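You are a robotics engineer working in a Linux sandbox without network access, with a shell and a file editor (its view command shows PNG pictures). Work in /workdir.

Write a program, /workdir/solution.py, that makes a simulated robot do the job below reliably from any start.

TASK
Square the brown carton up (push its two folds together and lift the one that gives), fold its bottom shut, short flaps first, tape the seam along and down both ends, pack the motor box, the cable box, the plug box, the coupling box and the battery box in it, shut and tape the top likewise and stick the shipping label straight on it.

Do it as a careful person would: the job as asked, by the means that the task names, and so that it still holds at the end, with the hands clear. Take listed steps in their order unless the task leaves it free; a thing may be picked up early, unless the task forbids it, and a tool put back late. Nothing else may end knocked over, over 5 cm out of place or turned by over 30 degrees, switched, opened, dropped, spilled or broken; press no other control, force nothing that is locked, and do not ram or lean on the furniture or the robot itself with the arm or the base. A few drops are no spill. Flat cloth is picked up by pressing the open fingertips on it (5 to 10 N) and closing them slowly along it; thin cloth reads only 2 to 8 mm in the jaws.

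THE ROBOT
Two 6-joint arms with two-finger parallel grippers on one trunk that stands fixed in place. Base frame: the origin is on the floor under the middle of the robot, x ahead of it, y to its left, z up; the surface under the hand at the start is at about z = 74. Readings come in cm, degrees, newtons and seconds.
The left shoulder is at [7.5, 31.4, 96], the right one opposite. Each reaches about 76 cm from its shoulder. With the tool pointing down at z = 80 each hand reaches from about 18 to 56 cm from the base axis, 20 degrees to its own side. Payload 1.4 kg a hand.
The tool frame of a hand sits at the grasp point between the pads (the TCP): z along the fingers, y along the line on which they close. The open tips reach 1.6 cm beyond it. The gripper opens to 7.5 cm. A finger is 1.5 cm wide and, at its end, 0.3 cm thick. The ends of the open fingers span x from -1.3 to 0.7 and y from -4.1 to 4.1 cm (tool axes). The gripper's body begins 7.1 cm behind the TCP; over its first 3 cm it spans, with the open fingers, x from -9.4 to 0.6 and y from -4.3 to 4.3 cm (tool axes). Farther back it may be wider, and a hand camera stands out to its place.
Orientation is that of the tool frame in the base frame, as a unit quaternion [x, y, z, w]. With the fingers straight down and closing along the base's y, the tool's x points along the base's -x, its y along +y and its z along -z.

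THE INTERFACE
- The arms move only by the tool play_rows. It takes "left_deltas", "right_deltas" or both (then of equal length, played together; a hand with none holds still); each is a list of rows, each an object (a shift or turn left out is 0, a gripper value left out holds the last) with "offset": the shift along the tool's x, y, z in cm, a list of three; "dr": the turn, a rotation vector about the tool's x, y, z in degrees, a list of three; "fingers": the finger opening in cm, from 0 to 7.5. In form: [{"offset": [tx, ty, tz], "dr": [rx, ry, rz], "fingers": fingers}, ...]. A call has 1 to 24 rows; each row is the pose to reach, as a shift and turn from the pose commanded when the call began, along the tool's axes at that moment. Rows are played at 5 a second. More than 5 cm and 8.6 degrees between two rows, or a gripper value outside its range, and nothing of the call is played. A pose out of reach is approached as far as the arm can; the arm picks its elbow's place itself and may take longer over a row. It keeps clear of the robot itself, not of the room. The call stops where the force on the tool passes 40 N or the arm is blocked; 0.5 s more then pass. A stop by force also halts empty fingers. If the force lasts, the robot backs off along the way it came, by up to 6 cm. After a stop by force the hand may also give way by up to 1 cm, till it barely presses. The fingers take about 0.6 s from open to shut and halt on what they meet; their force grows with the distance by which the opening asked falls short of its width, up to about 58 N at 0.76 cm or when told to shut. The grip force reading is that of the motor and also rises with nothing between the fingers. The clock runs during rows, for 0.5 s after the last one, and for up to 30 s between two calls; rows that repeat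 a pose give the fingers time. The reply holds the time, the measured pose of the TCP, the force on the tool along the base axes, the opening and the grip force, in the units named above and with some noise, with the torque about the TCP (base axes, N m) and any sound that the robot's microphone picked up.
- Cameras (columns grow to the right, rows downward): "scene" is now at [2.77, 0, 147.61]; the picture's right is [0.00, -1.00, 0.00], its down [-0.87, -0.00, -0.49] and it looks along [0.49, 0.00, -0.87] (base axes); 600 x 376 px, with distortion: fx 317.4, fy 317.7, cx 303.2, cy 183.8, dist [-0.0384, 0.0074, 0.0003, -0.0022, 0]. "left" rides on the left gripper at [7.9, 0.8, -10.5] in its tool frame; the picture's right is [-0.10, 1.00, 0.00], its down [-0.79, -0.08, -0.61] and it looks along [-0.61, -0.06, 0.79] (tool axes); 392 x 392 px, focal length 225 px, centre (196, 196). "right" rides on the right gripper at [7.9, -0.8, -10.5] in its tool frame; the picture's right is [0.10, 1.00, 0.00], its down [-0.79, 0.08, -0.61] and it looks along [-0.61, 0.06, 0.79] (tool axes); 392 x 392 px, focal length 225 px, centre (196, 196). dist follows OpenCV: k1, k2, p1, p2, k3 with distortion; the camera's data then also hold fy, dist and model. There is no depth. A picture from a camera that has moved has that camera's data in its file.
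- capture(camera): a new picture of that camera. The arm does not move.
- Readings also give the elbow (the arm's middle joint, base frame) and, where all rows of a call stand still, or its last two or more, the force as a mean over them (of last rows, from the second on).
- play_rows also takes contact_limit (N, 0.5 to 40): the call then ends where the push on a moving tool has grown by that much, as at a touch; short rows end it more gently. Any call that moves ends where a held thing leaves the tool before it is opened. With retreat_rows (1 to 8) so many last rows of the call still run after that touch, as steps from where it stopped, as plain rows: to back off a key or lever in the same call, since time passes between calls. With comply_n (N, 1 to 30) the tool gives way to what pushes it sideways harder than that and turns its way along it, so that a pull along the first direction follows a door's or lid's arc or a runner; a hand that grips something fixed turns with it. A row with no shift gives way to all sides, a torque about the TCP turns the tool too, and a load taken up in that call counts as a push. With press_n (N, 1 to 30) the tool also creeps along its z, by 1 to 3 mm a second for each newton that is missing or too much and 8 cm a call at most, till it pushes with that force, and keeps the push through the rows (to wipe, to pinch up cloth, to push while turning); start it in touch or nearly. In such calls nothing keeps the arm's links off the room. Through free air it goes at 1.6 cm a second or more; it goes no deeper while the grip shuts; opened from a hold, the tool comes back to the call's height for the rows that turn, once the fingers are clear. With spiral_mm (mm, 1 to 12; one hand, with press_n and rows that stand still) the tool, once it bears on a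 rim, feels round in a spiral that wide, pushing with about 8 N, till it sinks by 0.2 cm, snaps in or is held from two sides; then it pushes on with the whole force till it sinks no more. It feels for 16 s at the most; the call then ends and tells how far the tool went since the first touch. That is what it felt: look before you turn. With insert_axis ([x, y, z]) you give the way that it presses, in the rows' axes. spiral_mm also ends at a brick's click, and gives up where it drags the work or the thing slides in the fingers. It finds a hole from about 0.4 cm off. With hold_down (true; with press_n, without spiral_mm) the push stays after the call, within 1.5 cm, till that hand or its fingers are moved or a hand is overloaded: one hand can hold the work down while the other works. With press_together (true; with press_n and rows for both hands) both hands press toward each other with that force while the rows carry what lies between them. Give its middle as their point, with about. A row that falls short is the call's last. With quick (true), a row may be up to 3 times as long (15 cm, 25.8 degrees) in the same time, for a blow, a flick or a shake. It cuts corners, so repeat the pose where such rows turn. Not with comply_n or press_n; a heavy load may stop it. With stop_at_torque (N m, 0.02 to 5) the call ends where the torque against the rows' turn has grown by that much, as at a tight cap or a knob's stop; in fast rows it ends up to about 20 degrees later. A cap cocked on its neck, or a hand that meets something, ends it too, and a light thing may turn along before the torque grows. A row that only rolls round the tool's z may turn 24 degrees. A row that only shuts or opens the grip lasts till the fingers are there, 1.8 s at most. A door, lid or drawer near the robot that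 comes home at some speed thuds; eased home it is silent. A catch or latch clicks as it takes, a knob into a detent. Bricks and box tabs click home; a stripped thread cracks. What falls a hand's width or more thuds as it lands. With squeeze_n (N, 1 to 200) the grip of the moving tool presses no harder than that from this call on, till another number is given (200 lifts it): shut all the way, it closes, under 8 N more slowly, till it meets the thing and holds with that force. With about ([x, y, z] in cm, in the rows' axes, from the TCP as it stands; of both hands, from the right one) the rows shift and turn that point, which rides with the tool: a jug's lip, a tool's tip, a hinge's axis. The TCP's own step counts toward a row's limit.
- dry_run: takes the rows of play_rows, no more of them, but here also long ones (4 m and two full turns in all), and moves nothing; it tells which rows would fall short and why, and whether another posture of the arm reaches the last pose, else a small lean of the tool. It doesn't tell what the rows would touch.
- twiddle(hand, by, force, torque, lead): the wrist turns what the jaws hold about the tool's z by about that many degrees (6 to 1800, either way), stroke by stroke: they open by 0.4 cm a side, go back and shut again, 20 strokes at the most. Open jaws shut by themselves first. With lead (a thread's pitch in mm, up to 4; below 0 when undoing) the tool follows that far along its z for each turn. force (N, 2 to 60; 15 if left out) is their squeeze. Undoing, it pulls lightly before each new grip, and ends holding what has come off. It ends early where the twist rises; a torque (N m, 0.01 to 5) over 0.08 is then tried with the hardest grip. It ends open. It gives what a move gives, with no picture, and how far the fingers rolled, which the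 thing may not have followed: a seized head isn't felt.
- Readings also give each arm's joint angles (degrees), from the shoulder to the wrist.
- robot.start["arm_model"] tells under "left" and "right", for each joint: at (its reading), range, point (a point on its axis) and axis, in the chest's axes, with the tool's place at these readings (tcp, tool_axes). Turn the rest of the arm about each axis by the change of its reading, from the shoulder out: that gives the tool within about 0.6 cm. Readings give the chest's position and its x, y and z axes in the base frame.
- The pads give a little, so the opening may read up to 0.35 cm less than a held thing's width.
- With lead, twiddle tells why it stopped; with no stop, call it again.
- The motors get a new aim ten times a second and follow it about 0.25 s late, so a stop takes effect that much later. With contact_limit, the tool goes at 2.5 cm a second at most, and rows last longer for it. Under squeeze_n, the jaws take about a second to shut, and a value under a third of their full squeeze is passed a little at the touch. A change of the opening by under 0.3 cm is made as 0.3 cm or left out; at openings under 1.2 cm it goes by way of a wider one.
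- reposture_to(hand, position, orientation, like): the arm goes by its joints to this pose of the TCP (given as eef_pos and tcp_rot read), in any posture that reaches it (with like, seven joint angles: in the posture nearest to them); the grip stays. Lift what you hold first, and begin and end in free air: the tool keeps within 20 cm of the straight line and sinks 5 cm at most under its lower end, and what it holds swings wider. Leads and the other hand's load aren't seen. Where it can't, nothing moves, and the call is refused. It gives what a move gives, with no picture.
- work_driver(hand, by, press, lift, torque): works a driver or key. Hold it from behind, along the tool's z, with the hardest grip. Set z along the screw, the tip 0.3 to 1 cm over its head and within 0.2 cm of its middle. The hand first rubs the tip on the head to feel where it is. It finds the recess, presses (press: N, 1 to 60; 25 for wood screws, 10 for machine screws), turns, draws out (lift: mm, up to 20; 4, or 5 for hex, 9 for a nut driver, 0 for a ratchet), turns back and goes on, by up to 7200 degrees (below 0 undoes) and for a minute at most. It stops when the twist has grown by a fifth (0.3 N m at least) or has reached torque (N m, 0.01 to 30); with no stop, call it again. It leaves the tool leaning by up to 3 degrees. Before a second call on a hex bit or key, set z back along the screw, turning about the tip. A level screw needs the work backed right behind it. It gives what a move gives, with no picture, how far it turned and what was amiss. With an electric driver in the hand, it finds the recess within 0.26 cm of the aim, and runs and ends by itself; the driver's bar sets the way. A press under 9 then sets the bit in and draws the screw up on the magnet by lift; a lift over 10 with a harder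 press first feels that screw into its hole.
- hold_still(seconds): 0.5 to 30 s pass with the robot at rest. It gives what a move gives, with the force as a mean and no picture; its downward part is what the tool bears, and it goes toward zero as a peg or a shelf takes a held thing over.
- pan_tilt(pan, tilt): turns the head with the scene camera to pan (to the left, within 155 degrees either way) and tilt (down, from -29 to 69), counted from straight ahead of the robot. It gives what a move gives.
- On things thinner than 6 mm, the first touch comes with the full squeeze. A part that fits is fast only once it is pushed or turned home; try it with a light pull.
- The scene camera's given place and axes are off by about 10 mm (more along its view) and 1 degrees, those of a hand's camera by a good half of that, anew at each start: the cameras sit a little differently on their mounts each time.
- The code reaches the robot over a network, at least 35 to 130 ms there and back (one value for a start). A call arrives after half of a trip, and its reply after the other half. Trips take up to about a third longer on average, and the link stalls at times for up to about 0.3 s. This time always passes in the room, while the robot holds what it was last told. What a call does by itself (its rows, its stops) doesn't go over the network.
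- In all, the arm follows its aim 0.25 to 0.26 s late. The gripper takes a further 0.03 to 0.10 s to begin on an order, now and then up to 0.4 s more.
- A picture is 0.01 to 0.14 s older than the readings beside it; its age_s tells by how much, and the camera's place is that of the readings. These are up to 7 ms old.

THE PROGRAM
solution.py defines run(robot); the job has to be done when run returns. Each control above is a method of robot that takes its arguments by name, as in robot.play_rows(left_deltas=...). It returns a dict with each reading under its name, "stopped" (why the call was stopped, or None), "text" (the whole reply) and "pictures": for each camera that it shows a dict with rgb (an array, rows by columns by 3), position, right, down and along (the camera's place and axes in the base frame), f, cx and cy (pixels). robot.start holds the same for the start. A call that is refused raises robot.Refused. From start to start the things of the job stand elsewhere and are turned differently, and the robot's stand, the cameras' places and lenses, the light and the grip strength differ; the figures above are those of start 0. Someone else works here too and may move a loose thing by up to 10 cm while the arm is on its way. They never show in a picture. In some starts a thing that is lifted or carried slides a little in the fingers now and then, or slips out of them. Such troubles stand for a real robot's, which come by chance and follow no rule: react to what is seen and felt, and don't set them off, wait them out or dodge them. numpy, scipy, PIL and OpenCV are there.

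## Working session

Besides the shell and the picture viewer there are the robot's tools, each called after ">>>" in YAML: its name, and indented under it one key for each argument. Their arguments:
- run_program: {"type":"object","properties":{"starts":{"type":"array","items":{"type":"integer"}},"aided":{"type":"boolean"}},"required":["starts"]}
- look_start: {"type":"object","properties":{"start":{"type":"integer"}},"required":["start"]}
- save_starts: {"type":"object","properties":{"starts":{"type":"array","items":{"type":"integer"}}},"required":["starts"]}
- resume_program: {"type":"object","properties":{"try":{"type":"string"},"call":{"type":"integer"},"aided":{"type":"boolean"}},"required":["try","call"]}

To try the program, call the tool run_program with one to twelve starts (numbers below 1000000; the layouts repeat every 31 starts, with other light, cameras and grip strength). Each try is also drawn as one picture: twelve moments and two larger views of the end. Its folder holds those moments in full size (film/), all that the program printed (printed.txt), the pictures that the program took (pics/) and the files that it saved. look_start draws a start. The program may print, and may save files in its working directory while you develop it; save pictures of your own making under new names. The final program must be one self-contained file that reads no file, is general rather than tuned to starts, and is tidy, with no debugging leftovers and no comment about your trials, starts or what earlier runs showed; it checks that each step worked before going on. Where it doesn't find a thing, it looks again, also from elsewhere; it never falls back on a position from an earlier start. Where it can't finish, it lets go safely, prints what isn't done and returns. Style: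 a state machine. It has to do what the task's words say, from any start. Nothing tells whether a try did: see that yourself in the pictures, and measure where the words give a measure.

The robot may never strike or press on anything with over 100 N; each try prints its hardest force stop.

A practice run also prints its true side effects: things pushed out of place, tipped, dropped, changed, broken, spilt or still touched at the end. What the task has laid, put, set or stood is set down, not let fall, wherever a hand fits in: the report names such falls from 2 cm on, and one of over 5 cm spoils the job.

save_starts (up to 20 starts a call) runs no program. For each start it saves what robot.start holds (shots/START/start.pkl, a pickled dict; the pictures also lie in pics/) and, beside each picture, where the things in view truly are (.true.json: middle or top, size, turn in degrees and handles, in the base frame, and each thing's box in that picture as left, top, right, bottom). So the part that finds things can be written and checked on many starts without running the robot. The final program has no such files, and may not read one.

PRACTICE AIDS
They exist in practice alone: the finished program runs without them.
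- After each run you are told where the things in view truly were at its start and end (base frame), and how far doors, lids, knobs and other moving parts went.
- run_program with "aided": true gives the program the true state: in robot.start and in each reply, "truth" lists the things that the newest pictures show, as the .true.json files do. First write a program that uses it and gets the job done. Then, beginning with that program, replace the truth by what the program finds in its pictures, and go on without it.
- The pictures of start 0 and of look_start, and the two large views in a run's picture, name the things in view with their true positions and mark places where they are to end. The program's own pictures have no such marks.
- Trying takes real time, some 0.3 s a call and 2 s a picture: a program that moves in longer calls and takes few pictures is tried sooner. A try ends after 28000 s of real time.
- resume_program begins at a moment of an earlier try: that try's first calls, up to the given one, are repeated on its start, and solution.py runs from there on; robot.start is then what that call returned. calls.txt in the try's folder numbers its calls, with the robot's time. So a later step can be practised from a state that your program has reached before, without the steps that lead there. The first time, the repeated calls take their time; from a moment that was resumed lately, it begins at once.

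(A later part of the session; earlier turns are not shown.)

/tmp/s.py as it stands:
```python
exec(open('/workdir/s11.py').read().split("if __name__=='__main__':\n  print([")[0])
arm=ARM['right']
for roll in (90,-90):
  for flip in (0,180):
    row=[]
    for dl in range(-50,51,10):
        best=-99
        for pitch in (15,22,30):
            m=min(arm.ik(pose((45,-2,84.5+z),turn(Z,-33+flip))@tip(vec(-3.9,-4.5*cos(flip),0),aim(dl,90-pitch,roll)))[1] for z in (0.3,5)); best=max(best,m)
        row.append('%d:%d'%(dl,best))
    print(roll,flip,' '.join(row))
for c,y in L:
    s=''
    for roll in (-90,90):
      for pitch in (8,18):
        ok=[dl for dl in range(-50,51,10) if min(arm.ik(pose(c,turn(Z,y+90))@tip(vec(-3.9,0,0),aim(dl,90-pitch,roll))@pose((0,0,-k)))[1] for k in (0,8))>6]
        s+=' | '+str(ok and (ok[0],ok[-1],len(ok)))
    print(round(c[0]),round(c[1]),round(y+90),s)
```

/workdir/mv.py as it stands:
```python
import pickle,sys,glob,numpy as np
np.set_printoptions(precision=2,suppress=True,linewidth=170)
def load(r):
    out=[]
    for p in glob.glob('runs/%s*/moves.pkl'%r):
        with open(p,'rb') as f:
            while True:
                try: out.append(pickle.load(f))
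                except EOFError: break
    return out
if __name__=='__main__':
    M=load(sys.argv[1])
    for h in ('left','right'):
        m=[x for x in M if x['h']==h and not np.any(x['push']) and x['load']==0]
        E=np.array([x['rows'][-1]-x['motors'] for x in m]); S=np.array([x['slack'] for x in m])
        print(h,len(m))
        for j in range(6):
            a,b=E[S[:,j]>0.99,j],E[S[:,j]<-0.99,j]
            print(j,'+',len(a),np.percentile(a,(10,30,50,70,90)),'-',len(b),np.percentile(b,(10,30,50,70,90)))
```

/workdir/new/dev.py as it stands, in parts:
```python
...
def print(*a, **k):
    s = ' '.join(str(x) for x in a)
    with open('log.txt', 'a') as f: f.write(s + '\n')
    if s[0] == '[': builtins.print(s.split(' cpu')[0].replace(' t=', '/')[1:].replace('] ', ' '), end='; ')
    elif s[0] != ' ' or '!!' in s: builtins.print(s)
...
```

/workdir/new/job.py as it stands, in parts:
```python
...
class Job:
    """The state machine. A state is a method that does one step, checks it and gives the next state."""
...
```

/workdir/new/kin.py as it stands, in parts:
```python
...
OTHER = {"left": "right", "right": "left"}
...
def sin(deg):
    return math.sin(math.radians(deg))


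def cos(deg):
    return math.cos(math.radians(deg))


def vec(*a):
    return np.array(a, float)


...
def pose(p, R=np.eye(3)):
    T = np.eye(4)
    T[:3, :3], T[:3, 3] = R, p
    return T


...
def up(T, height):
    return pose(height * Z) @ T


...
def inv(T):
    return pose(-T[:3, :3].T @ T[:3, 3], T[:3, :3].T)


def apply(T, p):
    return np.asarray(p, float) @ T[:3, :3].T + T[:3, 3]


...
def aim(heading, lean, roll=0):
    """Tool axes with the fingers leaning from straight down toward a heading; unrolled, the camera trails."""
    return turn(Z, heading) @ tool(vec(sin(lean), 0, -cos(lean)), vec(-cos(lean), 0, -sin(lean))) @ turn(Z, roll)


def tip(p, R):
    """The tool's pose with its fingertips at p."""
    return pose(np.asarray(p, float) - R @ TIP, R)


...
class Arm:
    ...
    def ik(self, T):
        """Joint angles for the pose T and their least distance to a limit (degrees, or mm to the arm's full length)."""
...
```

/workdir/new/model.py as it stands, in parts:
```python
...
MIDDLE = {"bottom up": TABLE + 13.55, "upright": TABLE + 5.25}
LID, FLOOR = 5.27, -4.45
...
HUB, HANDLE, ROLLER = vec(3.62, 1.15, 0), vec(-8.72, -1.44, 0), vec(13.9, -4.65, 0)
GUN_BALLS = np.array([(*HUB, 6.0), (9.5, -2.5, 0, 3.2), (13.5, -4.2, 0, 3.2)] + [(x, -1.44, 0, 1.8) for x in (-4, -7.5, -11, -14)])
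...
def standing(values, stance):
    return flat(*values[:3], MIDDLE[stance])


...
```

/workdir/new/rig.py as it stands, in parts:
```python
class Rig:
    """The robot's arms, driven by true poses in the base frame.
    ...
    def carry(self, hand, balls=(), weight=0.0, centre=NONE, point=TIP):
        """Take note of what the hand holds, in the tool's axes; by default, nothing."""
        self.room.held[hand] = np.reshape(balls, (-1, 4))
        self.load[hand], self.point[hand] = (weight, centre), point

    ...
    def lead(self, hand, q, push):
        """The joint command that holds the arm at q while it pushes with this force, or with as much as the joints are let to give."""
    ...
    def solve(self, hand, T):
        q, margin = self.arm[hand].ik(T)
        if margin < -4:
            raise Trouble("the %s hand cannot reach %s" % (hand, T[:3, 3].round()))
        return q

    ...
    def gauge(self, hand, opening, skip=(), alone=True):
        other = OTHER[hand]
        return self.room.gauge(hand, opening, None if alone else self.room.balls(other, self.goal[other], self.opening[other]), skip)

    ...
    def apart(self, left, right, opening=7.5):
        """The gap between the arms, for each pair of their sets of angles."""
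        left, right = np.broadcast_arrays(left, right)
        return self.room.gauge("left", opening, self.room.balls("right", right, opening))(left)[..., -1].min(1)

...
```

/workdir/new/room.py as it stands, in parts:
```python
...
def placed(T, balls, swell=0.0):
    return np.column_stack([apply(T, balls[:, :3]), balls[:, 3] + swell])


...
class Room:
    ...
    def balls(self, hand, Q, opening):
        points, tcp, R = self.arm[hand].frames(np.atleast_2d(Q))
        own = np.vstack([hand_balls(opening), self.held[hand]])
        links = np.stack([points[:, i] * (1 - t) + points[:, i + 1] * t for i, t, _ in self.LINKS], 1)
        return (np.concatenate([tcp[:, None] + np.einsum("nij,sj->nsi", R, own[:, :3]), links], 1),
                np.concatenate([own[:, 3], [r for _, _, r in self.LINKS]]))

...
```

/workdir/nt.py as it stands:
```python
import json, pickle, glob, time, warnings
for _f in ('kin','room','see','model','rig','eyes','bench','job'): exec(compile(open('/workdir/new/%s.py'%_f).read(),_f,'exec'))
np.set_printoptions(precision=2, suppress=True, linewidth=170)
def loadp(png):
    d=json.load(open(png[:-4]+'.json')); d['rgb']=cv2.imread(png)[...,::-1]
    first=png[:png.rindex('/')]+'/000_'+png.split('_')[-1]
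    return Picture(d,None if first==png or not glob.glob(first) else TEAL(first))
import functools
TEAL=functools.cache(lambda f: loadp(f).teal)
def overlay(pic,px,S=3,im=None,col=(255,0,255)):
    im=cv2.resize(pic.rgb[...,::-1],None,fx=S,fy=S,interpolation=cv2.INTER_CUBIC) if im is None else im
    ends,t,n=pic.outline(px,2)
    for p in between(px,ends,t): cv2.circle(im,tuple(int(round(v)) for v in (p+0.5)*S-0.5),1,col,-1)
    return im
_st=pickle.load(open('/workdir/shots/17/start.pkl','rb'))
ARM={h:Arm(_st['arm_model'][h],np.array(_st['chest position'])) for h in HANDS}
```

```bash
cd /workdir; cat new/room.py; cat > a1.py <<'E'
from nt import *
from mv import load
from types import SimpleNamespace as NS
import sys
rig=Rig(NS(start=pickle.load(open('shots/34/start.pkl','rb'))))
M=load(sys.argv[1]); last={}
for m in M:
    if int(sys.argv[2])<=m['n']<=int(sys.argv[3]) and len(last)==2:
        o=last[OTHER[m['h']]]['rows'][-1]
        L,R=(m['rows'],o) if m['h']=='left' else (o,m['rows'])
        print(m['n'],m['h'],len(m['rows']),rig.apart(L,R,1)[[0,len(m['rows'])//2,-1]],rig.apart(L,R,1).min().round(1),m['rows'][-1].round())
    last[m['h']]=m
q=vec(90,7,112,-18,129,-27); print(rig.apart(last['left']['rows'][-1][None],q,1))
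E
python3 a1.py 088_start34 318 340; python3 a1.py 091 345 380
```

```text
def block(T, size):
    """A box in space, as the pose of its middle and half its size."""
    return T, np.asarray(size, float) / 2


def distances(points, blocks):
    """The distance from each point to each block, below 0 inside."""
    T = np.array([T for T, _ in blocks])
    axes, middles = T[:, :3, :3].transpose(2, 1, 0), np.einsum("bi,bij->jb", T[:, :3, 3], T[:, :3, :3])
    p = np.reshape(points, (-1, 3))
    x, y, z = (np.abs(p @ axes[i] - middles[i]) - np.array([half[i] for _, half in blocks]) for i in range(3))
    outside = np.sqrt(np.maximum(x, 0) ** 2 + np.maximum(y, 0) ** 2 + np.maximum(z, 0) ** 2)
    return (outside + np.minimum(np.maximum(np.maximum(x, y), z), 0)).reshape(*np.shape(points)[:-1], -1)


def leeway(balls, blocks):
    """The least gap between balls (x, y, z, radius) and blocks."""
    return (distances(balls[:, :3], blocks) - balls[:, 3:]).min()


def placed(T, balls, swell=0.0):
    return np.column_stack([apply(T, balls[:, :3]), balls[:, 3] + swell])


def hand_balls(opening):
    """Balls (x, y, z, radius; tool axes) that cover the fingers, the gripper's body and the camera."""
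    w = opening / 2
    fingers = [(-0.3, w + 0.1, 1.1, 0.55), (-0.6, w + 0.3, -0.2, 0.9), (-1.5, w + 0.4, -2.2, 1.4), (-3.0, w + 0.2, -4.9, 2.2),
               (-1.7, 2.0, -9.1, 2.7), (-7.1, 2.0, -9.1, 2.7)]
    return np.array([(x, s * y, z, r) for x, y, z, r in fingers for s in (1, -1)]
                    + [(-4.4, 0, -12.5, 3.3), (-4.4, 0, -16.6, 3.8), (3.2, 0, -12.3, 1.8), (8.1, 0, -11.2, 2.7)])


class Room:
    """What the arms must keep clear of, as blocks, and ways around it."""
    LINKS = [(0, 0.45, 4.5), (0, 0.7, 4.5), (0, 0.95, 5.5), (1, 0.2, 6.0), (1, 0.45, 5.0), (1, 0.7, 4.5), (1, 1.0, 4.5), (2, 0.5, 3.5),
             (3, 0.5, 3.3), (3, 1.0, 3.7)]
    WEIGHT = vec(1, 1, 0.8, 0.45, 0.4, 0.25)
    MARGIN = 4.0

    def __init__(self, arms):
        self.arm = arms
        self.things = {"table": [block(pose((60, 0, TABLE - 10)), (200, 240, 20))],
                       "trunk": [block(pose((4, 0, 82)), (26, 86, 14)), block(pose((-5, 0, 120)), (10, 10, 70))]}
        self.held = {h: np.zeros((0, 4)) for h in HANDS}
        self.random = np.random.default_rng(0)

    def balls(self, hand, Q, opening):
        points, tcp, R = self.arm[hand].frames(np.atleast_2d(Q))
        own = np.vstack([hand_balls(opening), self.held[hand]])
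        links = np.stack([points[:, i] * (1 - t) + points[:, i + 1] * t for i, t, _ in self.LINKS], 1)
        return (np.concatenate([tcp[:, None] + np.einsum("nij,sj->nsi", R, own[:, :3]), links], 1),
                np.concatenate([own[:, 3], [r for _, _, r in self.LINKS]]))

    def blocks(self, skip=()):
        return [b for name, parts in self.things.items() if name not in skip for b in parts]

    def gauge(self, hand, opening, other=None, skip=()):
        """A function that gives, for many sets of angles, the gap from each ball to each thing and to the arm's own upper part.

        other holds the balls of the other arm."""
        blocks, links = self.blocks(skip), len(self.LINKS)

        def gaps(Q):
            centres, radii = self.balls(hand, Q, opening)
            upper = np.concatenate([centres[:, -links:2 - links], np.tile(self.arm[hand].base, (len(centres), 1, 1))], 1)
            own = np.linalg.norm(centres[:, :, None] - upper[:, None], axis=-1).min(-1, keepdims=True) - 7.5
            own[:, -links:] = 99
            d = np.concatenate([distances(centres, blocks), own], -1)
            if other is not None:
                apart = np.linalg.norm(centres[:, :, None] - other[0][:, None], axis=-1) - other[1]
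                d = np.concatenate([d, apart.min(-1, keepdims=True)], -1)
            return d - radii[:, None]
        return gaps

    def line(self, a, b, step=2.0):
        return np.linspace(a, b, 2 + int(np.abs((b - a) * self.WEIGHT).sum() / step))

    def way(self, hand, begin, end, gaps):
        """Corners of a clear way between two sets of angles; only near its ends may it be as close as they are."""
        arm = self.arm[hand]
        ends = np.array([begin, end])
        near = gaps(ends)
        for margin in (self.MARGIN, 2.5, 1.2):
            def clear(a, b):
                Q = self.line(a, b)
                far = np.abs((Q[:, None] - ends) * self.WEIGHT).sum(-1)[..., None, None]
                return (gaps(Q) >= np.minimum((near - 0.4 + 0.05 * far).min(1), margin)).all()
            path = [begin, end] if clear(begin, end) else self.search(arm, begin, end, clear)
            if path:
                return self.shorten(path, clear)
        raise Trouble("no clear way for the %s arm" % hand)

    def search(self, arm, begin, end, clear):
        """Grow a tree of clear steps from either end till they meet."""
        trees = [[[begin]], [[end]]]
        low, high = np.maximum(arm.lo + 6, (-90, -50, 20, -90, 20, -120)), np.minimum(arm.hi - 6, (90, 70, 160, 90, 160, 120))

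        def nearest(tree, q):
            return tree[int(np.argmin(np.abs((np.array([p[-1] for p in tree]) - q) * self.WEIGHT).sum(1)))]
        for i in range(1500):
            own, other = trees[i % 2], trees[1 - i % 2]
            if i % 4 < 2:
                aim = self.random.uniform(low, high)
            else:
                aim = np.clip(own[self.random.integers(len(own))][-1] + self.random.normal(0, 8, 6) / self.WEIGHT, arm.lo + 3, arm.hi - 3)
            branch = nearest(own, aim)
            q = branch[-1] + (aim - branch[-1]) * min(1, 35 / np.abs((aim - branch[-1]) * self.WEIGHT).sum())
            if clear(branch[-1], q):
                own.append(branch + [q])
                rest = nearest(other, q)
                if clear(q, rest[-1]):
                    path = own[-1] + rest[::-1]
                    return path[::-1] if i % 2 else path
        return None

    def shorten(self, path, clear):
        for _ in range(60 if len(path) > 2 else 0):
            s, t = np.sort(self.random.uniform(-0.3, len(path) - 0.7, 2).clip(0, len(path) - 1 - 1e-9))
            a, b = (path[int(u)] + (path[int(u) + 1] - path[int(u)]) * (u % 1) for u in (s, t))
            if int(s) != int(t) and clear(a, b):
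                path = path[:int(s) + 1] + [a, b] + path[int(t) + 1:]
        return path
318 right 2 [17.46 17.46 17.46] 17.5 [ 11.  23.  76.  -1.  43. -17.]
319 right 2 [20.18 20.18 20.18] 20.2 [  9.  27.  73.   4.  45. -19.]
322 left 10 [20.28 20.82 22.3 ] 20.2 [ 42.  10. 115.  35.  95.   8.]
323 right 3 [20.83 19.87 19.14] 19.1 [ 12.  20.  87. -12.  46. -14.]
324 right 2 [19.08 19.08 19.08] 19.1 [ 12.  24.  87. -13.  46. -13.]
325 right 2 [19.09 19.09 19.09] 19.1 [ 12.  24.  83.  -8.  43. -16.]
326 right 2 [19.42 19.42 19.42] 19.4 [ 12.  24.  83.  -8.  46. -16.]
327 right 9 [18.51 13.73 15.45] 13.7 [16. 17. 80.  5. 41. -3.]
328 right 8 [17.19 19.98 18.04] 17.2 [ 16.  12.  81.  -0.  50. -16.]
329 right 15 [16.98 10.93  5.44] 5.4 [ 32.  -0. 103.   1.  66. -14.]
330 left 16 [4.69 3.82 9.79] 2.4 [ 17.   7.  93.  46.  81. -13.]
331 right 13 [9.32 7.33 7.28] 7.2 [ 58.  -7. 116.  -6.  95. -28.]
332 right 16 [7.15 8.88 8.05] 7.0 [ 86.   8. 119. -32. 127. -50.]
333 left 13 [7.83 6.53 5.27] 5.3 [ 16.  37.  65.  56.  37. -65.]
334 left 15 [5.8  5.32 3.29] 3.3 [ 24.  31.  95.  36.  51. -51.]
335 right 2 [3.23 3.23 3.23] 3.2 [ 89.   9. 119. -34. 130. -53.]
336 right 2 [2.84 2.58 2.58] 2.6 [ 91.  10. 117. -36. 133. -54.]
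337 right 6 [4.55 5.53 5.86] 4.5 [ 88.  13. 122. -38. 140. -62.]
338 right 4 [5.62 5.56 5.67] 5.5 [ 86.  19. 124. -45. 139. -64.]
[2.7]
345 right 2 [17.58 17.58 17.58] 17.6 [ 11.  26.  68.   2.  41. -20.]
346 right 2 [18.67 18.67 18.67] 18.7 [ 11.  30.  71.   7.  44. -18.]
346 left 2 [19.23 19.23 19.23] 19.2 [43.  4. 94. 45. 96.  9.]
349 left 10 [19.39 19.22 20.46] 19.0 [ 43.  11. 114.  35.  94.   9.]
350 right 3 [20.25 19.51 18.74] 18.7 [ 13.  23.  79.  -3.  45. -16.]
352 right 2 [18.29 18.29 18.29] 18.3 [ 13.  23.  79.   1.  45. -16.]
353 right 2 [19.25 19.25 19.25] 19.2 [ 13.  23.  76.  -3.  43. -16.]
354 right 2 [18.28 18.28 18.28] 18.3 [ 13.  23.  80.   1.  46. -19.]
355 right 9 [18.07 13.22 14.98] 13.2 [16. 20. 74. 14. 40. -6.]
357 right 8 [16.66 19.64 17.76] 16.7 [ 17.  16.  75.   8.  49. -19.]
359 right 15 [16.73 10.57  5.11] 5.1 [ 31.   2.  99.   7.  65. -15.]
361 left 16 [4.4  3.61 9.56] 1.8 [ 18.   6.  94.  45.  82. -11.]
362 right 13 [9.12 7.32 7.31] 7.3 [ 57.  -8. 115.  -2.  94. -28.]
364 right 16 [7.3  8.99 9.64] 7.3 [ 87.   5. 123. -29. 128. -49.]
366 left 12 [9.58 8.91 7.91] 7.9 [ 15.  35.  69.  52.  38. -61.]
367 left 15 [7.97 7.39 5.63] 5.6 [ 25.  30.  97.  33.  52. -48.]
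368 right 2 [5.32 4.89 4.89] 4.9 [ 89.   7. 122. -32. 131. -51.]
370 right 2 [3.72 3.3  3.3 ] 3.3 [ 91.   8. 119. -34. 134. -52.]
372 right 6 [5.36 6.61 6.81] 5.4 [ 89.  11. 124. -36. 141. -60.]
374 right 4 [6.71 6.8  6.99] 6.7 [ 87.  16. 127. -43. 140. -62.]
376 right 14 [6.48 3.33 0.58] 0.6 [ 88.   1. 110. -15. 125. -22.]
378 left 11 [0.65 2.   3.35] 0.7 [ 15.  35.  67.  54.  38. -61.]
379 left 24 [ 3.97 11.23 10.66] 4.0 [-51.  -1. 110.  61.  91.   1.]
[9.38]
```

```bash
cd /workdir; cat > a2.py <<'E'
from nt import *
from types import SimpleNamespace as NS
rig=Rig(NS(start=pickle.load(open('shots/34/start.pkl','rb'))))
grip=Job.TAPING_GRIP; B=inv(grip); rig.carry('right',placed(B,GUN_BALLS),4.5,apply(B,2.5*X),apply(B,ROLLER))
def setup(home):
    top=up(standing(home,'bottom up'),LID)
    def gun_at(x,z,pitch):
        R=np.column_stack([vec(-cos(pitch),0,-sin(pitch)),vec(sin(pitch),0,-cos(pitch)),-Y]); return top@pose(vec(x,0,z)-R@ROLLER,R)@grip
    return top,gun_at
def who(l,r,op):
    a,ra=rig.room.balls('left',l,op); b,rb=rig.room.balls('right',r,2)
    d=np.linalg.norm(a[0][:,None]-b[0][None],axis=-1)-ra[:,None]-rb; i,j=np.unravel_index(d.argmin(),d.shape); return round(d.min(),1),int(i),int(j)-len(rb)
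keys=[(-10.5,1.15,148,-1,-7),(-11.5,1.15,150,-1,-6),(-13,.8,150,-2,-3),(-13.7,-1.2,150,.5,-1),(-13.5,-5.1,150,8,-.7),(-16,-5,148,0,0)]
for H,home in (('bottom up',(43,0,-33)),('upright',(43,0,-33)),('bottom up',(43,-2,-33)),('bottom up',(44.5,-1,-33))):
    top,gun_at=setup(home)
    if H=='upright': MIDDLE['x']=0; top=up(top,-8.3); g0=gun_at; gun_at=lambda *k: up(g0(*k),-8.3)
    Rq=[rig.lead('right',rig.solve('right',gun_at(*k[:3])),top[:3,:3]@vec(k[3],0,k[4])) for k in keys]
    print(H,home,'right margins',[round(rig.arm['right'].ik(gun_at(*k[:3]))[1]) for k in keys+[(15,-5.3,92),(13.5,-1,92),(2,1.15,100)]])
    for x,hd,lean in ((1,-57,55),(1,-70,55),(1,-85,55),(1,-70,45),(3,-70,60),(3,-85,60),(1,-100,55)):
        T=top@tip((x,1,0),aim(hd,lean)); q,m=rig.arm['left'].ik(T); L=rig.lead('left',q,-14*Z)
        print('  ',x,hd,lean,q.round(),round(m),[who(L,r,0) for r in Rq[:3]+Rq[4:]])
top,gun_at=setup((43,0,-33)); r=rig.solve('right',gun_at(2,1.15,100))
for y,z in ((0,0),(0,2.5),(0,5),(4,5.6),(8,6),(14,7)): print(y,z,who(rig.solve('left',top@tip((-7,y,z),aim(0,35))),r,7.5))
E
python3 a2.py
```

```text
bottom up (43, 0, -33) right margins [47, 44, 42, 42, 42, 40, 45, 46, 66]
   1 -57 55 [ 24.  27.  92.  31.  42. -52.] 40 [(np.float64(1.3), 17, -11), (np.float64(0.8), 17, -11), (np.float64(0.9), 17, -12), (np.float64(2.8), 16, -11), (np.float64(0.7), 16, -11)]
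   1 -70 55 [ 23.  37.  74.  55.  36. -73.] 33 [(np.float64(1.6), 17, -11), (np.float64(1.3), 17, -12), (np.float64(0.8), 19, -17), (np.float64(1.9), 16, -11), (np.float64(1.1), 16, -12)]
   1 -85 55 [ 23.  56.  40.  91.  35. -99.] -3 [(np.float64(-0.6), 19, -17), (np.float64(-0.9), 19, -17), (np.float64(-2.0), 18, -17), (np.float64(1.6), 16, -11), (np.float64(-0.0), 18, -17)]
   1 -70 45 [ 26.  38.  67.  61.  46. -72.] 27 [(np.float64(0.9), 17, -12), (np.float64(0.5), 17, -12), (np.float64(-0.2), 19, -17), (np.float64(1.2), 17, -11), (np.float64(0.7), 16, -12)]
   3 -70 60 [ 22.  42.  69.  54.  31. -72.] 29 [(np.float64(1.9), 17, -12), (np.float64(1.7), 19, -17), (np.float64(0.1), 19, -17), (np.float64(1.7), 16, -11), (np.float64(1.4), 16, -12)]
   3 -85 60 [  22.   71.   14.  105.   31. -102.] -17 [(np.float64(-1.2), 19, -17), (np.float64(-1.6), 18, -17), (np.float64(-2.0), 18, -17), (np.float64(2.0), 19, -17), (np.float64(-1.8), 18, -17)]
   1 -100 55 [  24.   72.   14.  120.   39. -122.] -37 [(np.float64(-2.1), 19, -17), (np.float64(-2.3), 18, -17), (np.float64(-2.7), 18, -17), (np.float64(0.9), 19, -17), (np.float64(-2.6), 18, -17)]
upright (43, 0, -33) right margins [43, 41, 42, 38, 29, 34, 45, 46, 59]
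   1 -57 55 [ 24.  34. 101.  15.  42. -52.] 40 [(np.float64(2.0), 9, -15), (np.float64(1.2), 16, -11), (np.float64(0.4), 16, -11), (np.float64(3.2), 11, -17), (np.float64(1.5), 16, -11)]
   1 -70 55 [ 23.  42.  85.  39.  36. -73.] 34 [(np.float64(1.6), 16, -11), (np.float64(0.9), 16, -11), (np.float64(0.7), 16, -11), (np.float64(4.6), 16, -11), (np.float64(1.3), 16, -11)]
   1 -85 55 [ 23.  57.  57.  73.  35. -99.] 15 [(np.float64(1.6), 16, -11), (np.float64(1.2), 16, -11), (np.float64(1.0), 16, -12), (np.float64(2.6), 16, -11), (np.float64(1.1), 16, -12)]
   1 -70 45 [ 26.  42.  80.  45.  46. -72.] 43 [(np.float64(1.1), 16, -11), (np.float64(0.4), 16, -11), (np.float64(0.1), 16, -11), (np.float64(4.3), 16, -11), (np.float64(0.8), 16, -11)]
   3 -70 60 [ 22.  47.  79.  38.  31. -72.] 29 [(np.float64(1.6), 16, -11), (np.float64(1.1), 16, -11), (np.float64(1.0), 16, -12), (np.float64(4.1), 16, -11), (np.float64(1.3), 16, -11)]
   3 -85 60 [  22.   67.   41.   82.   31. -102.] 6 [(np.float64(1.8), 19, -17), (np.float64(1.6), 19, -17), (np.float64(-0.0), 18, -17), (np.float64(1.6), 16, -11), (np.float64(1.0), 16, -12)]
   1 -100 55 [  24.   80.   14.  111.   39. -122.] -23 [(np.float64(-1.4), 18, -17), (np.float64(-2.0), 18, -17), (np.float64(-3.0), 18, -17), (np.float64(0.4), 16, -11), (np.float64(-0.8), 18, -17)]
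bottom up (43, -2, -33) right margins [47, 44, 42, 42, 42, 40, 43, 44, 63]
   1 -57 55 [ 27.  28.  90.  29.  43. -49.] 41 [(np.float64(2.3), 21, -17), (np.float64(2.1), 17, -11), (np.float64(1.4), 20, -17), (np.float64(4.1), 7, -15), (np.float64(2.1), 16, -11)]
   1 -70 55 [ 25.  38.  72.  53.  37. -69.] 35 [(np.float64(2.7), 18, -11), (np.float64(2.6), 17, -12), (np.float64(1.2), 19, -17), (np.float64(3.1), 17, -11), (np.float64(2.6), 16, -12)]
   1 -85 55 [ 25.  59.  35.  90.  35. -95.] -2 [(np.float64(-0.4), 19, -17), (np.float64(-0.7), 19, -17), (np.float64(-1.3), 19, -17), (np.float64(2.6), 17, -11), (np.float64(0.3), 18, -17)]
   1 -70 45 [ 28.  40.  64.  60.  47. -69.] 28 [(np.float64(1.7), 18, -12), (np.float64(1.7), 19, -17), (np.float64(-0.0), 19, -17), (np.float64(2.1), 17, -11), (np.float64(1.8), 17, -12)]
   3 -70 60 [ 24.  43.  68.  51.  32. -68.] 30 [(np.float64(2.7), 20, -17), (np.float64(2.1), 19, -17), (np.float64(0.6), 19, -17), (np.float64(2.9), 17, -11), (np.float64(2.8), 16, -12)]
   3 -85 60 [ 24.  71.  14. 102.  30. -98.] -14 [(np.float64(-0.8), 19, -17), (np.float64(-0.7), 19, -17), (np.float64(-1.2), 18, -17), (np.float64(2.6), 19, -17), (np.float64(-1.0), 18, -17)]
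   1 -100 55 [  26.   72.   14.  118.   39. -119.] -43 [(np.float64(-1.7), 19, -17), (np.float64(-1.6), 19, -17), (np.float64(-1.8), 18, -17), (np.float64(1.6), 19, -17), (np.float64(-1.7), 18, -17)]
bottom up (44.5, -1, -33) right margins [49, 47, 45, 44, 44, 42, 44, 45, 63]
   1 -57 55 [ 24.  31.  86.  33.  42. -52.] 40 [(np.float64(1.4), 18, -11), (np.float64(1.1), 17, -11), (np.float64(0.6), 20, -17), (np.float64(3.3), 17, -11), (np.float64(0.9), 17, -11)]
   1 -70 55 [ 23.  42.  67.  57.  36. -72.] 31 [(np.float64(1.6), 18, -12), (np.float64(1.7), 17, -12), (np.float64(0.0), 19, -17), (np.float64(1.7), 17, -11), (np.float64(1.3), 17, -12)]
   1 -85 55 [ 23.  70.  14. 103.  35. -98.] -15 [(np.float64(-1.9), 19, -17), (np.float64(-2.0), 19, -17), (np.float64(-2.2), 18, -17), (np.float64(1.6), 19, -17), (np.float64(-2.1), 18, -17)]
   1 -70 45 [ 26.  43.  59.  65.  47. -71.] 23 [(np.float64(0.6), 18, -12), (np.float64(0.6), 19, -17), (np.float64(-1.3), 19, -17), (np.float64(0.7), 17, -11), (np.float64(0.6), 17, -12)]
   3 -70 60 [ 22.  46.  61.  57.  31. -72.] 29 [(np.float64(1.8), 19, -17), (np.float64(1.0), 19, -17), (np.float64(-0.6), 19, -17), (np.float64(1.5), 17, -11), (np.float64(1.8), 17, -12)]
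   3 -85 60 [  22.   72.   14.  104.   30. -101.] -23 [(np.float64(-1.5), 19, -17), (np.float64(-1.6), 19, -17), (np.float64(-1.7), 18, -17), (np.float64(1.9), 19, -17), (np.float64(-1.8), 18, -17)]
   1 -100 55 [  24.   72.   14.  119.   39. -121.] -53 [(np.float64(-2.4), 19, -17), (np.float64(-2.4), 19, -17), (np.float64(-2.4), 18, -17), (np.float64(0.9), 19, -17), (np.float64(-2.6), 18, -17)]
0 0 (np.float64(3.4), 25, -27)
0 2.5 (np.float64(2.9), 25, -27)
0 5 (np.float64(2.6), 25, -23)
4 5.6 (np.float64(4.4), 25, -11)
8 6 (np.float64(6.0), 11, -33)
14 7 (np.float64(9.5), 7, -17)
```

```bash
cd /workdir; cat > a3.py <<'E'
from nt import *
from types import SimpleNamespace as NS
rig=Rig(NS(start=pickle.load(open('shots/34/start.pkl','rb'))))
grip=Job.TAPING_GRIP; B=inv(grip); rig.carry('right',placed(B,GUN_BALLS),4.5,apply(B,2.5*X),apply(B,ROLLER))
far=[(17,-4,92,0,0),(13.5,-5.3,92,-7,0),(13.4,1.2,93,-1,.7),(2,1.15,100,-1,-8)]
mid=[(-4,1.15,120,-1,-8),(-7,1.15,134,-1,-8),(-10.5,1.15,148,-1,-7)]
near=[(-10.5,1.15,148,-1,-7),(-11.5,1.15,150,-1,-6),(-13,.8,150,-2,-3),(-13.7,-1.2,150,.5,-1),(-13.5,-5.1,150,8,-.7),(-16,-5,148,0,0)]
def score(home,stance,lefts):
    top=up(standing(home,stance),LID)
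    def Rq(keys):
        out=[];m=99
        for x,z,p,a,b in keys:
            R=np.column_stack([vec(-cos(p),0,-sin(p)),vec(sin(p),0,-cos(p)),-Y]); q,mm=rig.arm['right'].ik(top@pose(vec(x,0,z)-R@ROLLER,R)@grip); m=min(m,mm)
            out+=[q,rig.lead('right',q,top[:3,:3]@vec(a,0,b))]
        return np.array(out),m
    F,m1=Rq(far); N,m2=Rq(near); M,m3=Rq(mid+[(-23,-4,120,0,0)])
    room=rig.gauge('right',2)(np.vstack([F,N,M]))[:,:,1:].min((0,1))
    def left(x,y,hd,lean,Q,op):
        q,m=rig.arm['left'].ik(top@tip((x,y,0),aim(hd,lean))); L=rig.lead('left',q,-14*Z)
        return min(rig.apart(L[None],Q,op).min(),rig.apart(q[None],Q,op).min(),m/5)
    a=left(-7,0,0,35,F,7.5); b=max((left(*l,N,0),l) for l in lefts)
    return 'm%d room%s far%.1f near%.1f %s'%(min(m1,m2,m3),room.round(1),a,b[0],b[1])
lefts=[(x,y,h,l) for x in (1,3) for y in (1,3) for h in (-45,-57,-65) for l in (55,62)]
for home in [(43,0,-33),(43,-2,-33),(43,-4,-33),(43,-6,-33),(43,0,-25),(43,-2,-27),(44,-3,-30),(43,-3,-40),(45,-5,-33)]:
    print(home,' | '.join(score(home,s,lefts) for s in ('bottom up','upright')))
E
python3 a3.py
```

```text
(43, 0, -33) m39 room[ 3.7 -0.1 18.3] far0.1 near1.0 (1, 3, -65, 62) | m29 room[-2.5 -0.2 18.6] far0.1 near1.2 (1, 3, -65, 62)
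(43, -2, -33) m39 room[ 3.7 -0.1 17.2] far0.1 near2.4 (1, 3, -65, 62) | m26 room[-2.5 -0.1 17.5] far0.1 near2.6 (1, 3, -65, 62)
(43, -4, -33) m38 room[ 3.7 -0.1 16.2] far0.1 near3.2 (1, 3, -65, 62) | m24 room[-2.5 -0.1 16.5] far0.0 near4.1 (1, 3, -65, 62)
(43, -6, -33) m36 room[ 3.7 -0.1 15.2] far0.0 near3.5 (1, 3, -65, 62) | m21 room[-2.5 -0.1 15.5] far0.0 near5.0 (3, 3, -65, 62)
(43, 0, -25) m37 room[ 2.1 -0.8 17.1] far0.0 near4.5 (1, 3, -65, 62) | m21 room[-2.5 -0.8 16.2] far-0.0 near5.8 (3, 3, -65, 62)
(43, -2, -27) m36 room[ 2.5 -0.6 16.3] far0.0 near4.4 (1, 3, -65, 62) | m20 room[-2.5 -0.7 15.8] far-0.0 near5.7 (3, 3, -65, 62)
(44, -3, -30) m37 room[ 4.1  0.4 16.7] far0.0 near3.5 (1, 3, -65, 62) | m21 room[-2.3  0.4 16.4] far-0.0 near4.7 (1, 3, -65, 62)
(43, -3, -40) m35 room[ 5.3  1.  17.9] far0.4 near-0.9 (1, 3, -45, 62) | m32 room[-2.5  0.7 18.4] far0.4 near-0.6 (1, 3, -45, 62)
(45, -5, -33) m37 room[ 5.7  1.5 16.5] far0.1 near2.6 (1, 3, -65, 62) | m22 room[-2.1  1.5 16.3] far0.0 near4.2 (1, 3, -65, 62)
```

```bash
cd /workdir; ls; wc -l new/*.py; cat build.sh
```

```text
__pycache__
a1.py
a2.py
a3.py
an1.py
build.sh
c1.py
c2.py
c3.py
c4.py
c5.py
c6.py
c7.py
c8.py
calib2.pkl
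calibdata.pkl
dr.sh
dry.py
ed.py
exp
lastpics.py
layouts.pkl
layouts.py
lg.sh
mk.sh
mock.py
montage.py
mv.py
mv2.py
new
nt.py
pics
plot.py
runs
s10.py
s11.py
s12.py
s13.py
s14.py
s15.py
s16.py
s17.py
s18.py
s19.py
s2.py
s20.py
s21.py
s22.py
s23.py
s24.py
s25.py
s26.py
s27.py
s28.py
s29.py
s3.py
s30.py
s31.py
s32.py
s33.py
s34.py
s35.py
s36.py
s37.py
s38.py
s39.py
s4.py
s40.py
s41.py
s42.py
s43.py
s5.py
s6.py
s7.py
s8.py
s9.py
search1.py
shots
sight.py
solution.py
src
start0
tools.py
v1.py
view
   151 new/bench.py
   132 new/dev.py
   211 new/eyes.py
   648 new/job.py
   199 new/kin.py
    79 new/model.py
   255 new/rig.py
   125 new/room.py
   177 new/see.py
  1977 total
#!/bin/bash
# ./build.sh [dev [STOP_STATE [MAXFAIL [extra.py]]]]
cd /workdir; cat new/{kin,room,see,model,rig,eyes,bench,job}.py > solution.py
if [ "$1" = dev ]; then echo "STOP = '$2'; MAXFAIL = ${3:-2}" >> solution.py; cat new/dev.py $4 >> solution.py; fi
python3 -m py_compile solution.py && wc -l solution.py
```

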